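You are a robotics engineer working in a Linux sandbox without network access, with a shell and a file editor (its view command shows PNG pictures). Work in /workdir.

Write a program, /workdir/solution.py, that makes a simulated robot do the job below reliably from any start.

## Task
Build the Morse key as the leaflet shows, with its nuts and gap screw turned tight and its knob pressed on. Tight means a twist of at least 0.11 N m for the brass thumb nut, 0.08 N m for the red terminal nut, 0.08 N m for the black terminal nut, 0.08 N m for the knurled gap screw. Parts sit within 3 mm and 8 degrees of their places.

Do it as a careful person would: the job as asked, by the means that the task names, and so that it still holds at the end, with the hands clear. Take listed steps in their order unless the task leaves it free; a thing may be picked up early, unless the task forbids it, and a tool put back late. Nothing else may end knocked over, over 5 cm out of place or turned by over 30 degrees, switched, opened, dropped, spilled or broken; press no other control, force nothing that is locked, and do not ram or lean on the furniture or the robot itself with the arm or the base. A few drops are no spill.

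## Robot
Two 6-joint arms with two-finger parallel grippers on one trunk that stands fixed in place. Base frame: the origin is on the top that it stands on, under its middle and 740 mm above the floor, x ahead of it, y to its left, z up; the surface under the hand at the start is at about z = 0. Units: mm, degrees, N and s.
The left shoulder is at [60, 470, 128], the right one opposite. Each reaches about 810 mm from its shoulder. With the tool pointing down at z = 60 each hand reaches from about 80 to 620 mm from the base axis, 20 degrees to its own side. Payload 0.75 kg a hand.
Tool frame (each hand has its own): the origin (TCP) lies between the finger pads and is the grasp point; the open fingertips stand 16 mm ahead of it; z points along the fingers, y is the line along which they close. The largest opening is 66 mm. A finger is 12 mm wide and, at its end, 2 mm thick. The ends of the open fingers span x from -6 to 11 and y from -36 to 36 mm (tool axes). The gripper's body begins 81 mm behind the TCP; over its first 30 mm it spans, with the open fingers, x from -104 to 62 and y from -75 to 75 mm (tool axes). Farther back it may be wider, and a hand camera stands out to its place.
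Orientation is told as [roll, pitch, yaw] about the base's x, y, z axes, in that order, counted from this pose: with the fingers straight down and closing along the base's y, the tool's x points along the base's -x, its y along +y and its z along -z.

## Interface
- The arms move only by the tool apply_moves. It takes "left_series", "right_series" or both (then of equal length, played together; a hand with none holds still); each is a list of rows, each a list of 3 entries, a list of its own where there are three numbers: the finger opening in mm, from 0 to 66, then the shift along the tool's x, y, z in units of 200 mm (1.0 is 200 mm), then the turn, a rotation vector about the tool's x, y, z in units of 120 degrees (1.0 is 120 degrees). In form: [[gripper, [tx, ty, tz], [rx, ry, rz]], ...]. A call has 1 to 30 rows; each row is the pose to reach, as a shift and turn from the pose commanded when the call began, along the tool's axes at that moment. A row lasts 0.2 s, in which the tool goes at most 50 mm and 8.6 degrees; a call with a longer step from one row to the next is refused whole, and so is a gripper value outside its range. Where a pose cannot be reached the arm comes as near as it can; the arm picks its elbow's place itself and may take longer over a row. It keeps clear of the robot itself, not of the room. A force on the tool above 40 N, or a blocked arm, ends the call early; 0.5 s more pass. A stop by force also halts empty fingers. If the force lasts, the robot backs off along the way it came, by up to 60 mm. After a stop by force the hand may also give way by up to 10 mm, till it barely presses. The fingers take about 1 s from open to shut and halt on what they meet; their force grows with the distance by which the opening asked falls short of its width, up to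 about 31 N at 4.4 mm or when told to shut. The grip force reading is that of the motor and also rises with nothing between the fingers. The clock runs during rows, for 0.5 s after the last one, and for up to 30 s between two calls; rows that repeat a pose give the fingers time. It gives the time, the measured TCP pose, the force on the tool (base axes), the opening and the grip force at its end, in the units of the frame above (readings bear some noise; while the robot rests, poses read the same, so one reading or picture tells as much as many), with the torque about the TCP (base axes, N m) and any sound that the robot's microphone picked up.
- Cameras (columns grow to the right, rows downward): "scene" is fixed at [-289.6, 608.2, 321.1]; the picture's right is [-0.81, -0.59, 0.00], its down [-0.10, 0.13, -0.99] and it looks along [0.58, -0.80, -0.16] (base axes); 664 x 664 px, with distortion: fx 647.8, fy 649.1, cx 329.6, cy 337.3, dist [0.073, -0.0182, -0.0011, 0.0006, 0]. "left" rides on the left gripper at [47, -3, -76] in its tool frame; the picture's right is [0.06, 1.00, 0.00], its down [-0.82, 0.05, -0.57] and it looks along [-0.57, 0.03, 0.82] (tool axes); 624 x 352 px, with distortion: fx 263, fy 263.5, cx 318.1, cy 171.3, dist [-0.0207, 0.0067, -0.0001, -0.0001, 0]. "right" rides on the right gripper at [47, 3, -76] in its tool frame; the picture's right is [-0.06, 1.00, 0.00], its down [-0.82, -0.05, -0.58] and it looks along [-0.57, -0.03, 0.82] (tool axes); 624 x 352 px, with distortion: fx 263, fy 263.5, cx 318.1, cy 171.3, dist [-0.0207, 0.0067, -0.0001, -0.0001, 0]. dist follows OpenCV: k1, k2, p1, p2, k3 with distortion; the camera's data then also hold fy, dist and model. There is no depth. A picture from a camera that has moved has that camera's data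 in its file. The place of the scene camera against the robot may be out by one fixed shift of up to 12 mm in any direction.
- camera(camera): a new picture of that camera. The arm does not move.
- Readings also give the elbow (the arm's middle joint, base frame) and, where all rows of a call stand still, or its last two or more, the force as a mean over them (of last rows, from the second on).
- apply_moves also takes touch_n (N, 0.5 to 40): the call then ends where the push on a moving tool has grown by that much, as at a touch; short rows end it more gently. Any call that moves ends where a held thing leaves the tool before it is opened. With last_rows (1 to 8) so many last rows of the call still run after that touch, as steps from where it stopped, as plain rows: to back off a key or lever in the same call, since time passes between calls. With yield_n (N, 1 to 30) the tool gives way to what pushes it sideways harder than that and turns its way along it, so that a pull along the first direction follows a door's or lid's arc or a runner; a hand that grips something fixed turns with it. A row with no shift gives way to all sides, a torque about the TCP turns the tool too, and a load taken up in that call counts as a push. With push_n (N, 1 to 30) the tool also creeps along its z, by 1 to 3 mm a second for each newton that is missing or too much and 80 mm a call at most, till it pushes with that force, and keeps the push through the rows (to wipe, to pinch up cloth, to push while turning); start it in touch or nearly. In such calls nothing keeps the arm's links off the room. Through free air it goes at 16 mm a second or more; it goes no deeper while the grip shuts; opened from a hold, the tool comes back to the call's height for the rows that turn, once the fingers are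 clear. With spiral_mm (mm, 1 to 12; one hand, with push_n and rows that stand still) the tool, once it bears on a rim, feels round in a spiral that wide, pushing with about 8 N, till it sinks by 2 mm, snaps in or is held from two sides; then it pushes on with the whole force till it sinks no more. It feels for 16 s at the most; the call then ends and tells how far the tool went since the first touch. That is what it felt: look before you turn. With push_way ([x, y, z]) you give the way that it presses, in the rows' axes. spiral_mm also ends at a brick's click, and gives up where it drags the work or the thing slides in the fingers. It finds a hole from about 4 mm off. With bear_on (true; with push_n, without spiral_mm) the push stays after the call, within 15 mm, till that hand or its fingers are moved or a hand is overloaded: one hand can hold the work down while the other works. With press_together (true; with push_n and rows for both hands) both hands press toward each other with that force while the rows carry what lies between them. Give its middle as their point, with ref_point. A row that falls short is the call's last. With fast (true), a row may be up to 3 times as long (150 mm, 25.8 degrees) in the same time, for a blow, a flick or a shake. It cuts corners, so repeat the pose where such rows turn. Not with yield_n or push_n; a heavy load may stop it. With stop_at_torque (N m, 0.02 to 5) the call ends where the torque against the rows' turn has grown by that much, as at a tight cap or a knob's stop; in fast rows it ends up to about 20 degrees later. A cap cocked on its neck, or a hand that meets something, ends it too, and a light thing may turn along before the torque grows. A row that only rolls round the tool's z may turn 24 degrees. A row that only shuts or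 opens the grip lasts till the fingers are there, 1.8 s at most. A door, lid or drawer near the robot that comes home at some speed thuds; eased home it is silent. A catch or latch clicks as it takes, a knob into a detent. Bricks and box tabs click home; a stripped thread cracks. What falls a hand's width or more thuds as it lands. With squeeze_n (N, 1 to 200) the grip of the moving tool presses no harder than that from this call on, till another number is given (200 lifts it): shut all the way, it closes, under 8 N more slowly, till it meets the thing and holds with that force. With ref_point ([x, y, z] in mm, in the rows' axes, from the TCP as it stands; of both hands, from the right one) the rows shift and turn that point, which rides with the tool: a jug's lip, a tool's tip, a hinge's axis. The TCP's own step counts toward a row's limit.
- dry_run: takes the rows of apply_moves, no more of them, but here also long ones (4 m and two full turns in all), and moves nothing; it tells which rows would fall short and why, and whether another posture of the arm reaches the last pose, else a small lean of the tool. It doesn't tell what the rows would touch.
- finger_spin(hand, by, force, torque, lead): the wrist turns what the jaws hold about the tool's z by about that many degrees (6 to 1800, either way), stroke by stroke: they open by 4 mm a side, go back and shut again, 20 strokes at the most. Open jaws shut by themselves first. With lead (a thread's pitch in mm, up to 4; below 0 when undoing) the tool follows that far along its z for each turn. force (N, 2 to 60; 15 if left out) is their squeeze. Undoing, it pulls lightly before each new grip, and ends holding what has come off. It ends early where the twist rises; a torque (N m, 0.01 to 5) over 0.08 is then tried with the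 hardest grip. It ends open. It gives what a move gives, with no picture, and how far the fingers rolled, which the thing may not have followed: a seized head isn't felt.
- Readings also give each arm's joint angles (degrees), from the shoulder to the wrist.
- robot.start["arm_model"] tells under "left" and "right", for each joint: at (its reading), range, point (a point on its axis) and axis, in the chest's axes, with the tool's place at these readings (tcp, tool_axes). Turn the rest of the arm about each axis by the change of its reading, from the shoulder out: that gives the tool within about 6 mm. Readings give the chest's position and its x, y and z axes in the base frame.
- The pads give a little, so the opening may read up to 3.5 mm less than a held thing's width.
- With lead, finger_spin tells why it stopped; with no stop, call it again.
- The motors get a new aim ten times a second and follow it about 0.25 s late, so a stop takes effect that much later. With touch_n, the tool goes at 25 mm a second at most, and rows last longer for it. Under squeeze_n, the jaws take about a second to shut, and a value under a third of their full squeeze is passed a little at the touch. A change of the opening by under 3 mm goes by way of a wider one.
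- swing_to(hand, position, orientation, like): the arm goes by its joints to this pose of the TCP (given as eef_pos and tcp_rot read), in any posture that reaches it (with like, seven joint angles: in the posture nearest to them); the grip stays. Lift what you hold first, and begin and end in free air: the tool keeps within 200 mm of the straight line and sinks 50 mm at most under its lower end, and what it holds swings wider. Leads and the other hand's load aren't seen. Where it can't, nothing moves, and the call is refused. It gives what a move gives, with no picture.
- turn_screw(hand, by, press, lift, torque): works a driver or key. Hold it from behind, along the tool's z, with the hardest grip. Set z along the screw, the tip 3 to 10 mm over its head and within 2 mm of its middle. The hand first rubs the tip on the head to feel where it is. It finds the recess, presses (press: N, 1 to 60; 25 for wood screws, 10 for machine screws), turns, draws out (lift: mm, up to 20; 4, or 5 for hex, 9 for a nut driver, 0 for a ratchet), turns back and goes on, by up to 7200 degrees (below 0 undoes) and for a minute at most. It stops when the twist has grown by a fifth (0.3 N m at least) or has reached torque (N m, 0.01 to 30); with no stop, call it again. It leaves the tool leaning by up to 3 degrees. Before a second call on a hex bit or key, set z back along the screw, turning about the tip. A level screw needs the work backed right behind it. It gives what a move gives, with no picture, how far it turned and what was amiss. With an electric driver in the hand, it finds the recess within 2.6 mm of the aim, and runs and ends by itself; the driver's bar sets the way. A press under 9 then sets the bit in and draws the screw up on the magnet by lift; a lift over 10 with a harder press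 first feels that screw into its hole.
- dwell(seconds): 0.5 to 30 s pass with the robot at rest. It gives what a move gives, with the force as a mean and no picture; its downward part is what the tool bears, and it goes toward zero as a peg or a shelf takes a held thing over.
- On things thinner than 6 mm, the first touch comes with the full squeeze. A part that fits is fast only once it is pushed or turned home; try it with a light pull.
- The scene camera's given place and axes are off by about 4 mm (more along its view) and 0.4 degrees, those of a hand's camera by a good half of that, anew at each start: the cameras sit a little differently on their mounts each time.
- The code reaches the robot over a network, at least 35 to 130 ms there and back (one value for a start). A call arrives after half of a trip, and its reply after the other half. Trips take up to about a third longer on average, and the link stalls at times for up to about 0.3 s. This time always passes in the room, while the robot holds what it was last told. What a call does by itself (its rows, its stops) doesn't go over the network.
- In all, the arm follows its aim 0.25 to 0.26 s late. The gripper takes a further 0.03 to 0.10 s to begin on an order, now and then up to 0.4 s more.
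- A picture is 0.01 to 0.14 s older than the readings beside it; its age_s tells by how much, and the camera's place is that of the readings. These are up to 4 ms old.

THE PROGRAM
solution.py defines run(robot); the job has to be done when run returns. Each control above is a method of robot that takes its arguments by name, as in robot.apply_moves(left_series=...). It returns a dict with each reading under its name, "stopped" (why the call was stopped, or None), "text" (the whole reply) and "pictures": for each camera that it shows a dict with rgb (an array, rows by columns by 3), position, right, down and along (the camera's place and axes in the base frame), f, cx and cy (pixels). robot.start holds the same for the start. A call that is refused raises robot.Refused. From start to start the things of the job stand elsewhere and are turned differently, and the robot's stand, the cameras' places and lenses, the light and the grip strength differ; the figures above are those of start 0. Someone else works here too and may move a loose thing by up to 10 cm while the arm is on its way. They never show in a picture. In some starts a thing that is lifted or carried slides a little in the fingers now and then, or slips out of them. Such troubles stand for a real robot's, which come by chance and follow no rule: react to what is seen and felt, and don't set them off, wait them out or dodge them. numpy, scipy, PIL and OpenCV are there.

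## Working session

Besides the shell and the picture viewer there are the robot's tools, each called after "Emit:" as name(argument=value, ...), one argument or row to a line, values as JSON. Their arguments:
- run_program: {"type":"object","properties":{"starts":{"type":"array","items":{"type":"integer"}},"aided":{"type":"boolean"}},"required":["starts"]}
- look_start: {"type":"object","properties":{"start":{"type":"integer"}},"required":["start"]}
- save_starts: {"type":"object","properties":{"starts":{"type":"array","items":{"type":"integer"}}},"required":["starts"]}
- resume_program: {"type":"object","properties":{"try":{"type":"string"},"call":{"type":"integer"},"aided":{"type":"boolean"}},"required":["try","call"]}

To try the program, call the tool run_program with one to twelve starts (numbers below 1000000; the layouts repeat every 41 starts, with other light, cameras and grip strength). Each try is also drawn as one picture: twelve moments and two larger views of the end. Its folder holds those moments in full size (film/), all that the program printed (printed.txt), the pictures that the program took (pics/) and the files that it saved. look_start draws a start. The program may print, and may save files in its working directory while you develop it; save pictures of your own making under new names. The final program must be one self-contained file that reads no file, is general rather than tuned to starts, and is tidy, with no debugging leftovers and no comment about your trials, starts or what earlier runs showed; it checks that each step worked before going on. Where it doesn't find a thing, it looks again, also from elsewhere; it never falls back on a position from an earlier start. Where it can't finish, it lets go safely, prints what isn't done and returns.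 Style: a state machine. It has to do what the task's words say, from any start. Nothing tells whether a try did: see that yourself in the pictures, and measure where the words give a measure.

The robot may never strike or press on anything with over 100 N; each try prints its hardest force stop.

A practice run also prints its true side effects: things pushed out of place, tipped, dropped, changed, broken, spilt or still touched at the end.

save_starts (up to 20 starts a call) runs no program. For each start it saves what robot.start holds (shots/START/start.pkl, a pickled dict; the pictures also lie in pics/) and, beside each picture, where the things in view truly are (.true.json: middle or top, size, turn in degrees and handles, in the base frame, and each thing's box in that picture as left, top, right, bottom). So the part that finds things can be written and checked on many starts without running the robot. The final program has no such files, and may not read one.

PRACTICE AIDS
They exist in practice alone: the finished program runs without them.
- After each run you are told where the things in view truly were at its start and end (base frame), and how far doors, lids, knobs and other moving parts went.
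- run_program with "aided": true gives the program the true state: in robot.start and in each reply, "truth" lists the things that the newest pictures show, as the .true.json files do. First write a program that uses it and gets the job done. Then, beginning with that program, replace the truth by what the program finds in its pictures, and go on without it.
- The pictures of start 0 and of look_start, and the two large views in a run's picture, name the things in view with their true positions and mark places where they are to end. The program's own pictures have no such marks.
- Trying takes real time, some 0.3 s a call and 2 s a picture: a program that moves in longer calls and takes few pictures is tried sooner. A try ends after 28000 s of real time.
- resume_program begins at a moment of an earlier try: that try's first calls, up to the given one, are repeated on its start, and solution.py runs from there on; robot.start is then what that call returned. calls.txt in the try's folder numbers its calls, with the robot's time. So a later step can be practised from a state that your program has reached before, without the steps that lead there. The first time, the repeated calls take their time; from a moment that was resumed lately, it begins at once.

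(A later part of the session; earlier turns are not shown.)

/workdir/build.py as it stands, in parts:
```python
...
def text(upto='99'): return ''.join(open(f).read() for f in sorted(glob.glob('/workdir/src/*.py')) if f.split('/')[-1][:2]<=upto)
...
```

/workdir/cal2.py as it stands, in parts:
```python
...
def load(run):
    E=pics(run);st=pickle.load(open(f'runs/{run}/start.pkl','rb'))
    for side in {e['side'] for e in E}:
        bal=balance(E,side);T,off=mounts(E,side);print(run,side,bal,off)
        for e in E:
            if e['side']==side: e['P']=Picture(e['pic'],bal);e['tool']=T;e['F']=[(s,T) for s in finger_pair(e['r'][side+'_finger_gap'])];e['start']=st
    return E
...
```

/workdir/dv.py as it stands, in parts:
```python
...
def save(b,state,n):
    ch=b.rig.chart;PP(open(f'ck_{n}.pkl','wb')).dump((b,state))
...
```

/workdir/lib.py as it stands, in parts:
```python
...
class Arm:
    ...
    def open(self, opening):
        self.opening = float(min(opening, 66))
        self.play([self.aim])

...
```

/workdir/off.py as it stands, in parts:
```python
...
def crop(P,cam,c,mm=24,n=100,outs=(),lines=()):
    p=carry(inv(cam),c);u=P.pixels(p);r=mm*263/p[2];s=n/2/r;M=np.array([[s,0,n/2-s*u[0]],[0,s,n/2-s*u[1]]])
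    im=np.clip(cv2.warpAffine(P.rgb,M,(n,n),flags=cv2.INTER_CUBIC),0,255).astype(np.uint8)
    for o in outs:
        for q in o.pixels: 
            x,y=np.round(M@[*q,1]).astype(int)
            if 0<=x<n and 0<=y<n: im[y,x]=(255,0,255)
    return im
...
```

View /workdir/runs/051_start499/film.png

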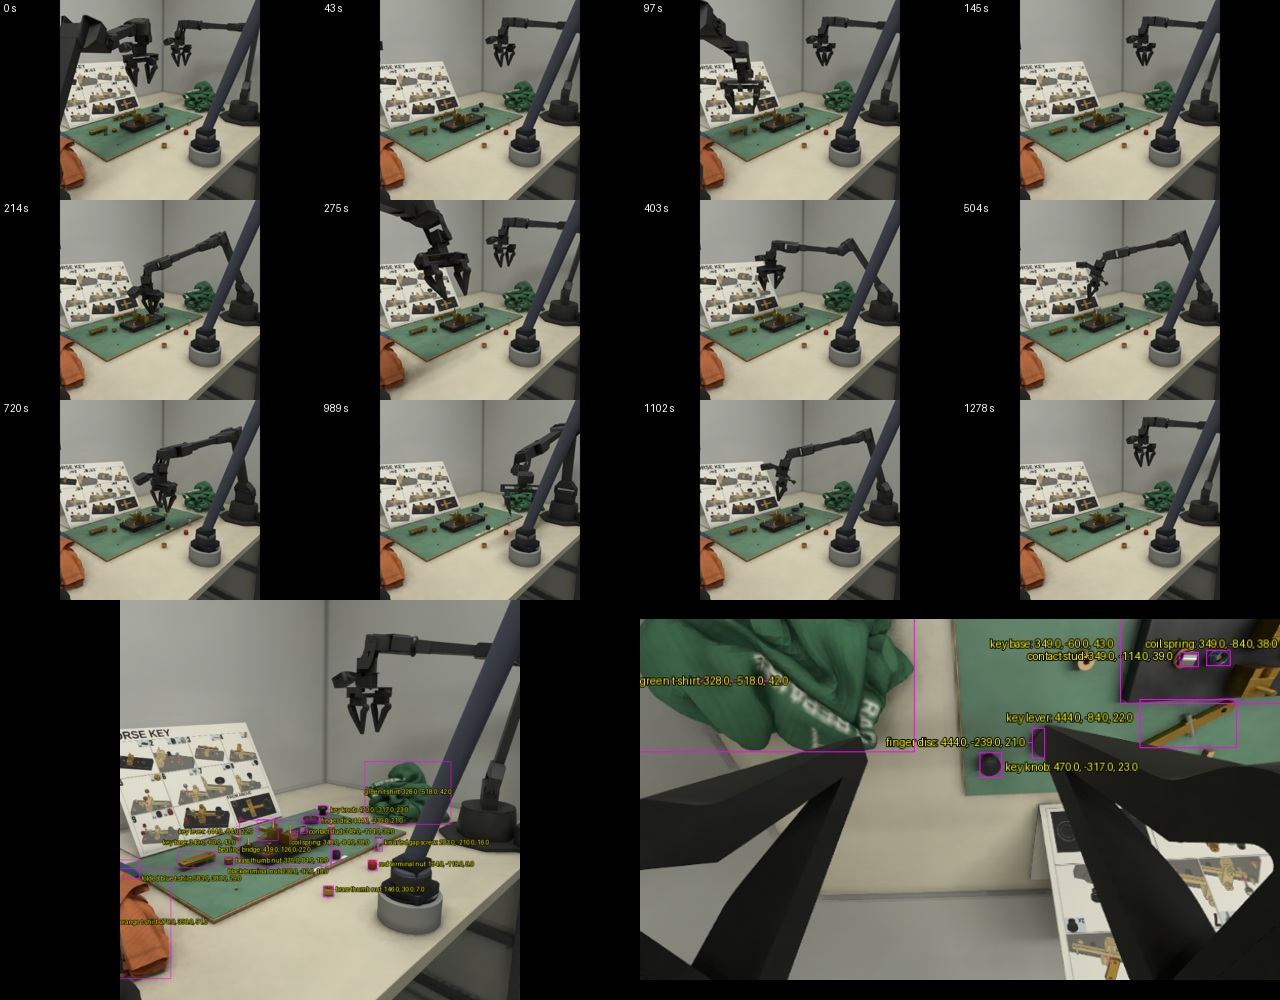

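View /workdir/runs/051_start511/film.png

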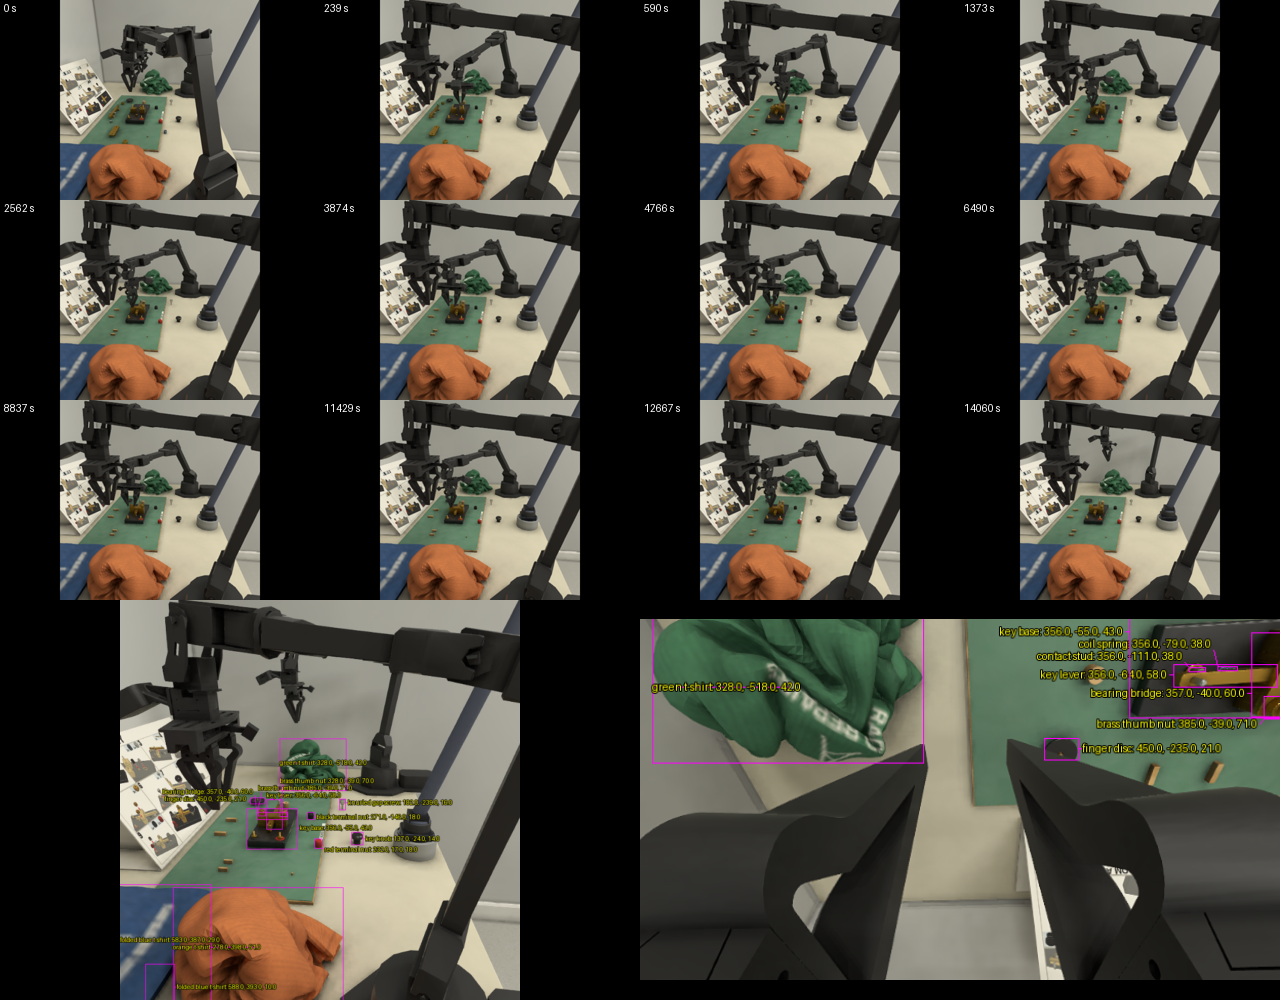

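```bash
cd /workdir; cat st.py | head -40; ls -la pics/stud.png; ls runs/051_start500 runs/051_start500/film | head -40; for s in 498 500 501 502 503 504 507 508 509 513; do echo "== $s"; uniq -c runs/051_start$s/printed.txt | grep -v ": done" | cut -c1-140; grep -c ": done" runs/051_start$s/printed.txt; done
python3 - <<'E'
from PIL import Image, ImageDraw
S=[498,500,501,502,503,504,507,508,509,513]
W=Image.new('RGB',(5*400,2*400))
for i,s in enumerate(S):
    im=Image.open(f'runs/051_start{s}/film.png').convert('RGB').crop((120,600,520,1000))
    ImageDraw.Draw(im).text((5,5),str(s),fill=(255,0,0))
    W.paste(im,((i%5)*400,(i//5)*400))
W.save('pics/ends051.png')
E
```

```text
"the ring and the pin in the last near picture before the lever is fetched"
import glob,json,sys,viz
from lib import *
ims=[];lab=[]
for d in sorted(glob.glob(f'runs/{sys.argv[1]}_*')):
    near=None
    for f in sorted(glob.glob(d+'/pics/*.json'),key=lambda f:int(f.split('/')[-1].split('_')[0]))[23:]:
        j=json.load(open(f));cam=read_camera(j);tip=carry(cam,[0,-14,101])
        if tip[2]>125: continue
        if norm(tip[:2]-[349,-116])<16: near=f,j,cam
        elif near and norm(tip[:2]-[484,-64])<30: break
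    f,j,cam=near;rgb=cv2.imread(f[:-4]+'png')[...,::-1];p=Picture(dict(j,rgb=rgb)).pixels(carry(inv(cam),[349,-104,38])).astype(int)
    ims.append(np.pad(rgb,((70,70),(70,70),(0,0)))[p[1]:p[1]+140,p[0]:p[0]+140]);lab.append(d[14:]+' '+f.split('/')[-1][:3])
viz.sheet(ims,5,fx=2.1,labels=lab,name='stud')
-rw-r--r-- 1 agent agent 1007679 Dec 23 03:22 pics/stud.png
runs/051_start500:
calls.txt
film
film.png
pics
printed.txt
solution.py

runs/051_start500/film:
00_0s.png
01_50s.png
02_117s.png
03_169s.png
04_241s.png
05_343s.png
06_530s.png
07_729s.png
08_953s.png
09_1119s.png
10_1313s.png
11_1489s.png
== 498
      1 The Morse key is built.
11
== 500
      1 gap screw: it didn't go in
      1 The Morse key is built.
11
== 501
      1 The Morse key is built.
11
== 502
      1 The Morse key is built.
11
== 503
      1 coil spring: it is gone
      1 coil spring: it didn't stay in its place
      1 brass thumb nut: it is gone
      3 brass thumb nut: not at the place where it was seen
      1 finger disc: it didn't go in
      1 The Morse key is built.
11
== 504
      1 The Morse key is built.
11
== 507
      2 coil spring: not at the place where it was seen
      1 The Morse key is built.
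11
== 508
      1 The Morse key is built.
11
== 509
      2 contact stud: it didn't go in
      1 lever: stopped in row 2 (right hand): the held thing left the tool; the commanded pose is now the measured one
      1 lever: it has left the fingers
      1 gap screw: it is gone
      1 gap screw: not at the place where it was seen
      1 gap screw: the fingers didn't close on it
      1 The Morse key is built.
11
== 513
      1 brass thumb nut: it didn't stay in its place
      1 The Morse key is built.
11
```

View /workdir/pics/stud.png

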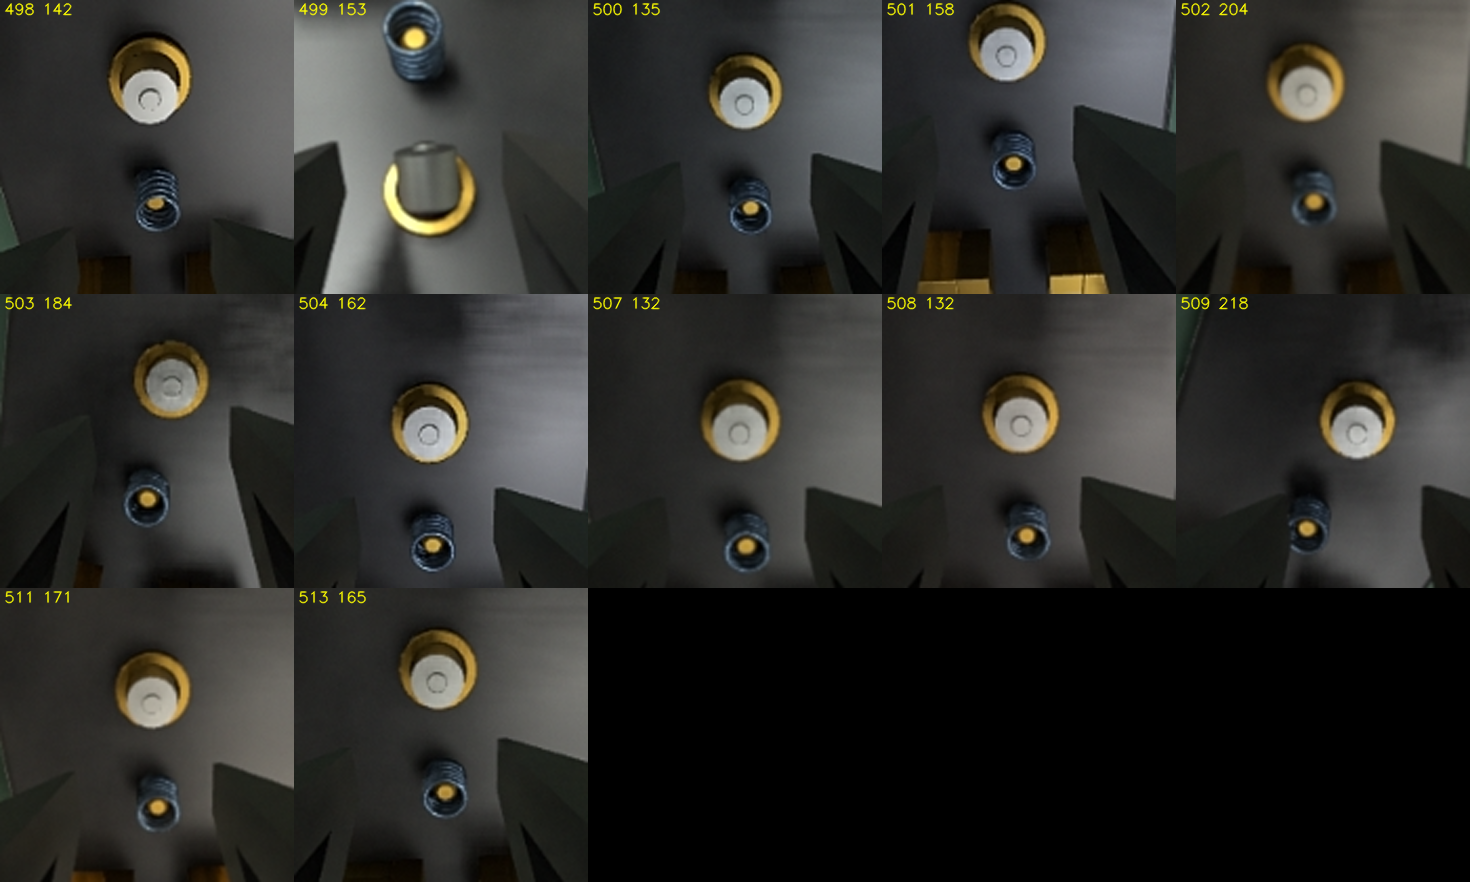

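```bash
cd /workdir; python3 - <<'E'
from PIL import Image, ImageDraw
import numpy as np, glob, json
S=[498,500,501,502,503,504,507,508,509,513]
W=Image.new('RGB',(5*380,2*380))
for i,s in enumerate(S):
    f=sorted(glob.glob(f'runs/051_start{s}/film/*.png'))[-1]
    im=Image.open(f).convert('RGB')
    j=json.load(open(sorted(glob.glob(f'runs/051_start{s}/pics/*scene.json'))[0]))
    d=np.array([349,-60,50.])-np.array(j['position'])
    z=d@np.array(j['along']);k=im.size[0]/Image.open(sorted(glob.glob(f'runs/051_start{s}/pics/*scene.png'))[0]).size[0]
    u=(j['cx']+j['f']*(d@np.array(j['right']))/z)*k;v=(j['cy']+j['f']*(d@np.array(j['down']))/z)*k
    r=135*j['f']/z*k
    c=im.crop((int(u-r),int(v-r),int(u+r),int(v+r))).resize((380,380),Image.LANCZOS)
    c=c.point(lambda x:int(255*(x/255)**0.7))
    ImageDraw.Draw(c).text((5,5),str(s),fill=(255,0,0))
    W.paste(c,((i%5)*380,(i//5)*380))
W.save('pics/ends051.png')
E
python3 -m py_compile solution.py && echo ok; grep -n "open(\|pickle\|imwrite\|truth" solution.py | head
```

```text
ok
1407:    def open(self, opening):
2018:            arm.open(opening)
2069:            arm.open(opening)
2100:        self.rig.arm.open(opening)
2197:        arm.open(66)
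2285:            arm.open(opening)
2287:        arm.open(opening)
2312:            arm.open(release_gap(self.step.kind))
2324:                self.rig.arm.open(45)
```

View /workdir/pics/ends051.png

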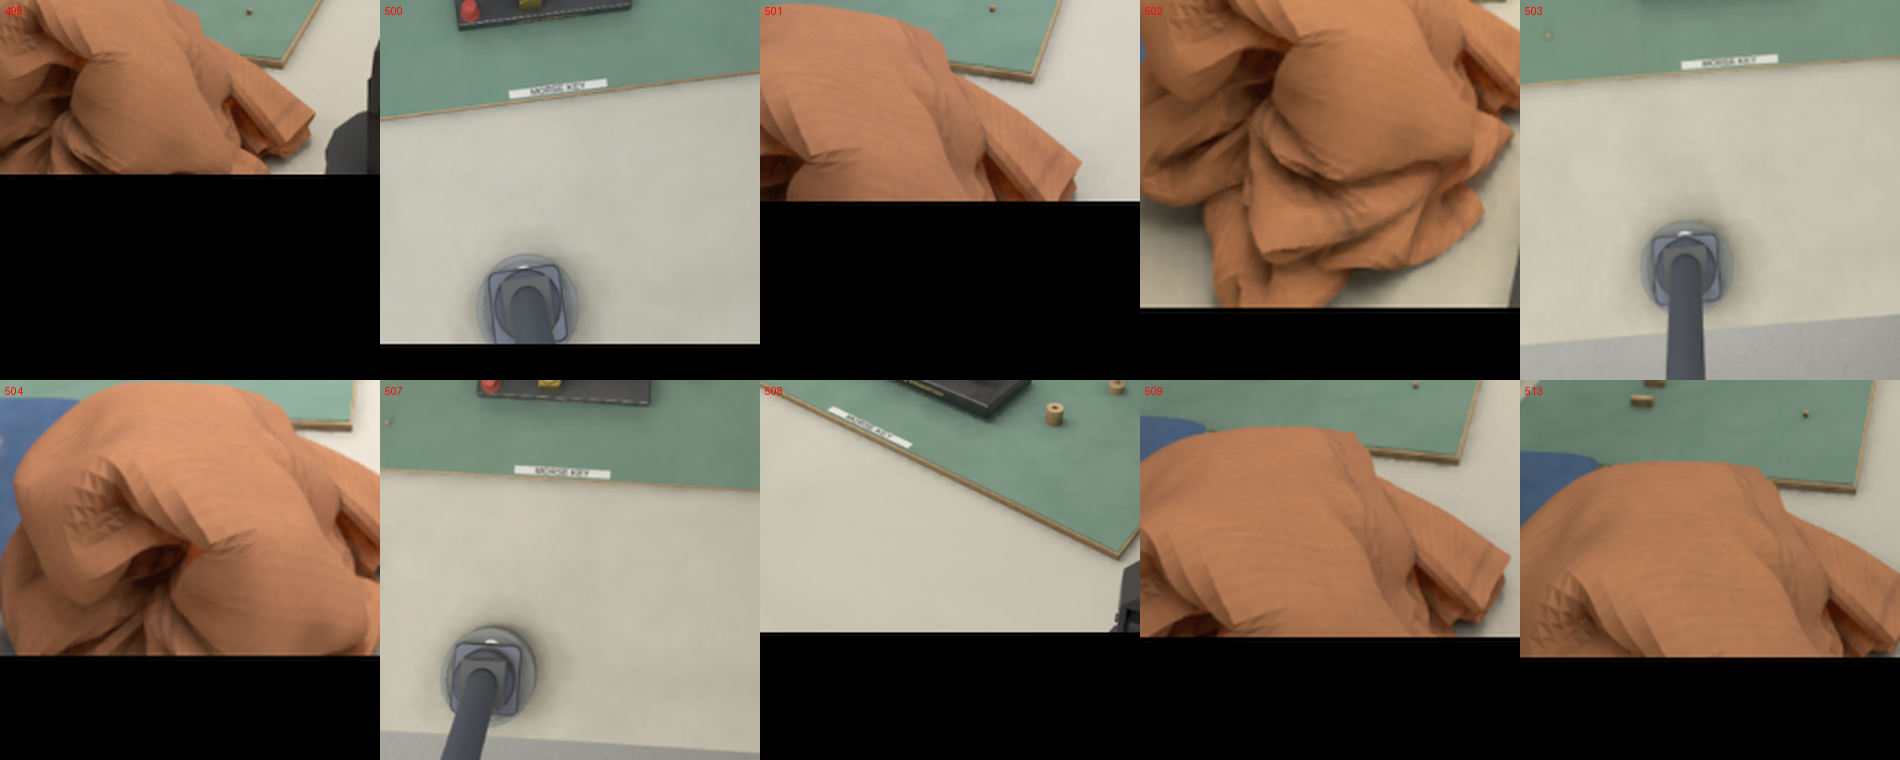

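```bash
cd /workdir; python3 - <<'E'
from PIL import Image, ImageDraw
import numpy as np, glob, json
S=[498,500,501,502,503,504,507,508,509,513]
W=Image.new('RGB',(5*380,2*380))
for i,s in enumerate(S):
    f=sorted(glob.glob(f'runs/051_start{s}/film/*.png'))[-1]
    im=Image.open(f).convert('RGB')
    j=json.load(open(sorted(glob.glob(f'runs/051_start{s}/pics/*scene.json'))[0]))
    w,h=Image.open(sorted(glob.glob(f'runs/051_start{s}/pics/*scene.png'))[0]).size
    d=np.array([349,-60,50.])-np.array(j['position'])
    z=d@np.array(j['along']);k=im.size[1]/h
    if i==0: print(im.size,(w,h))
    u=im.size[0]/2+(j['cx']-w/2+j['f']*(d@np.array(j['right']))/z)*k;v=(j['cy']+j['f']*(d@np.array(j['down']))/z)*k
    r=135*j['f']/z*k
    c=im.crop((int(u-r),int(v-r),int(u+r),int(v+r))).resize((380,380),Image.LANCZOS)
    c=c.point(lambda x:int(255*(x/255)**0.7))
    ImageDraw.Draw(c).text((5,5),str(s),fill=(255,0,0))
    W.paste(c,((i%5)*380,(i//5)*380))
W.save('pics/ends051.png')
E
```

```text
(640, 400) (664, 664)
```

View /workdir/pics/ends051.png

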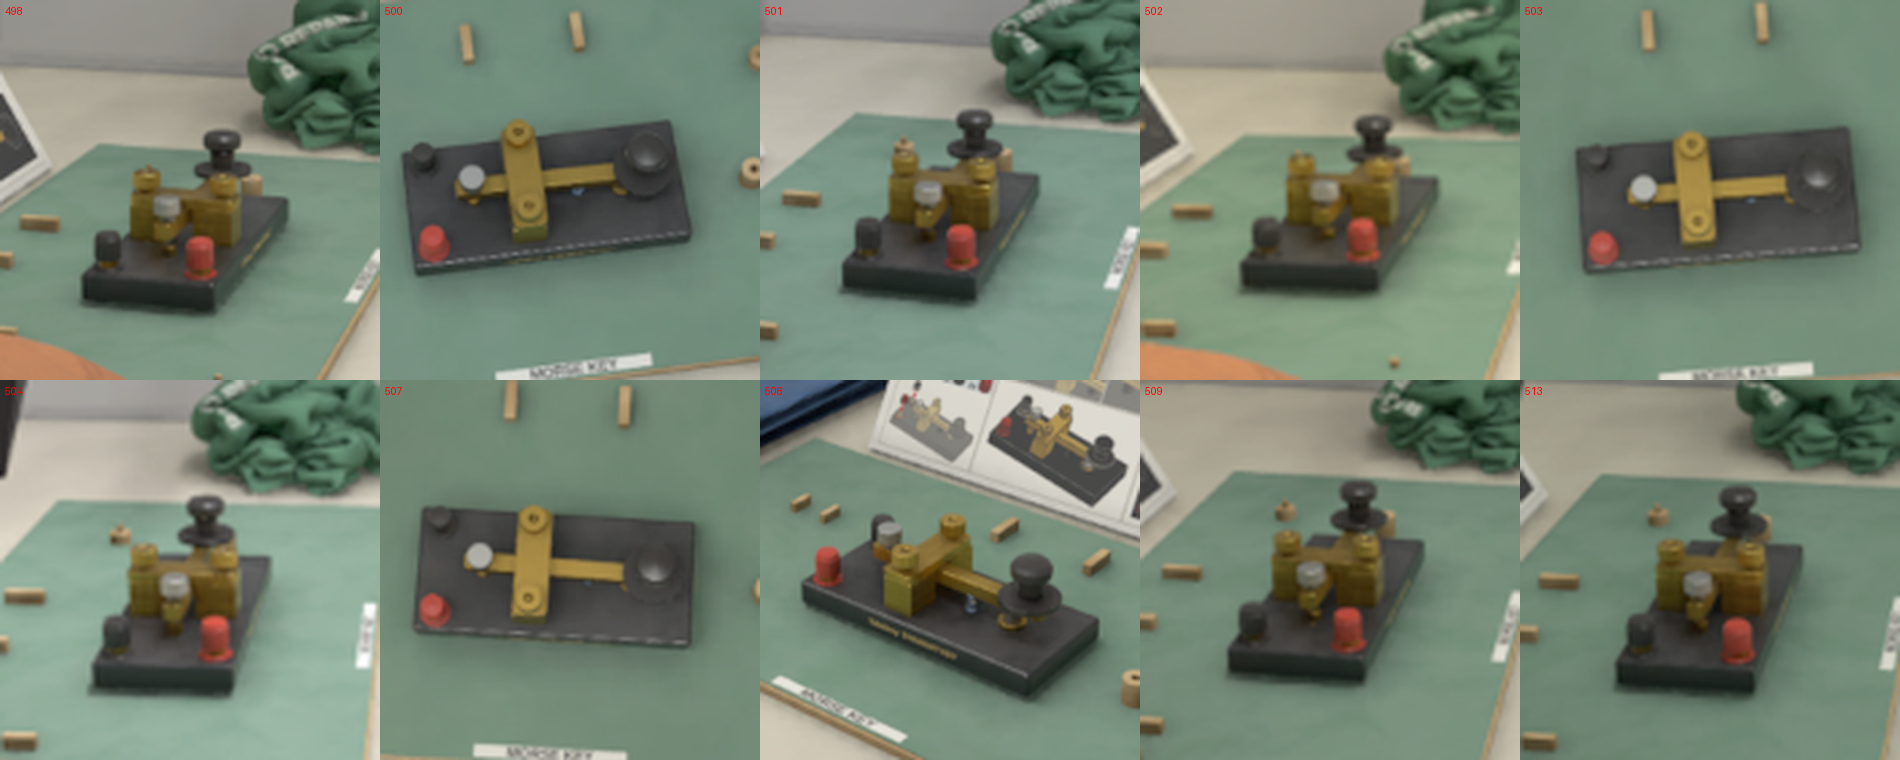

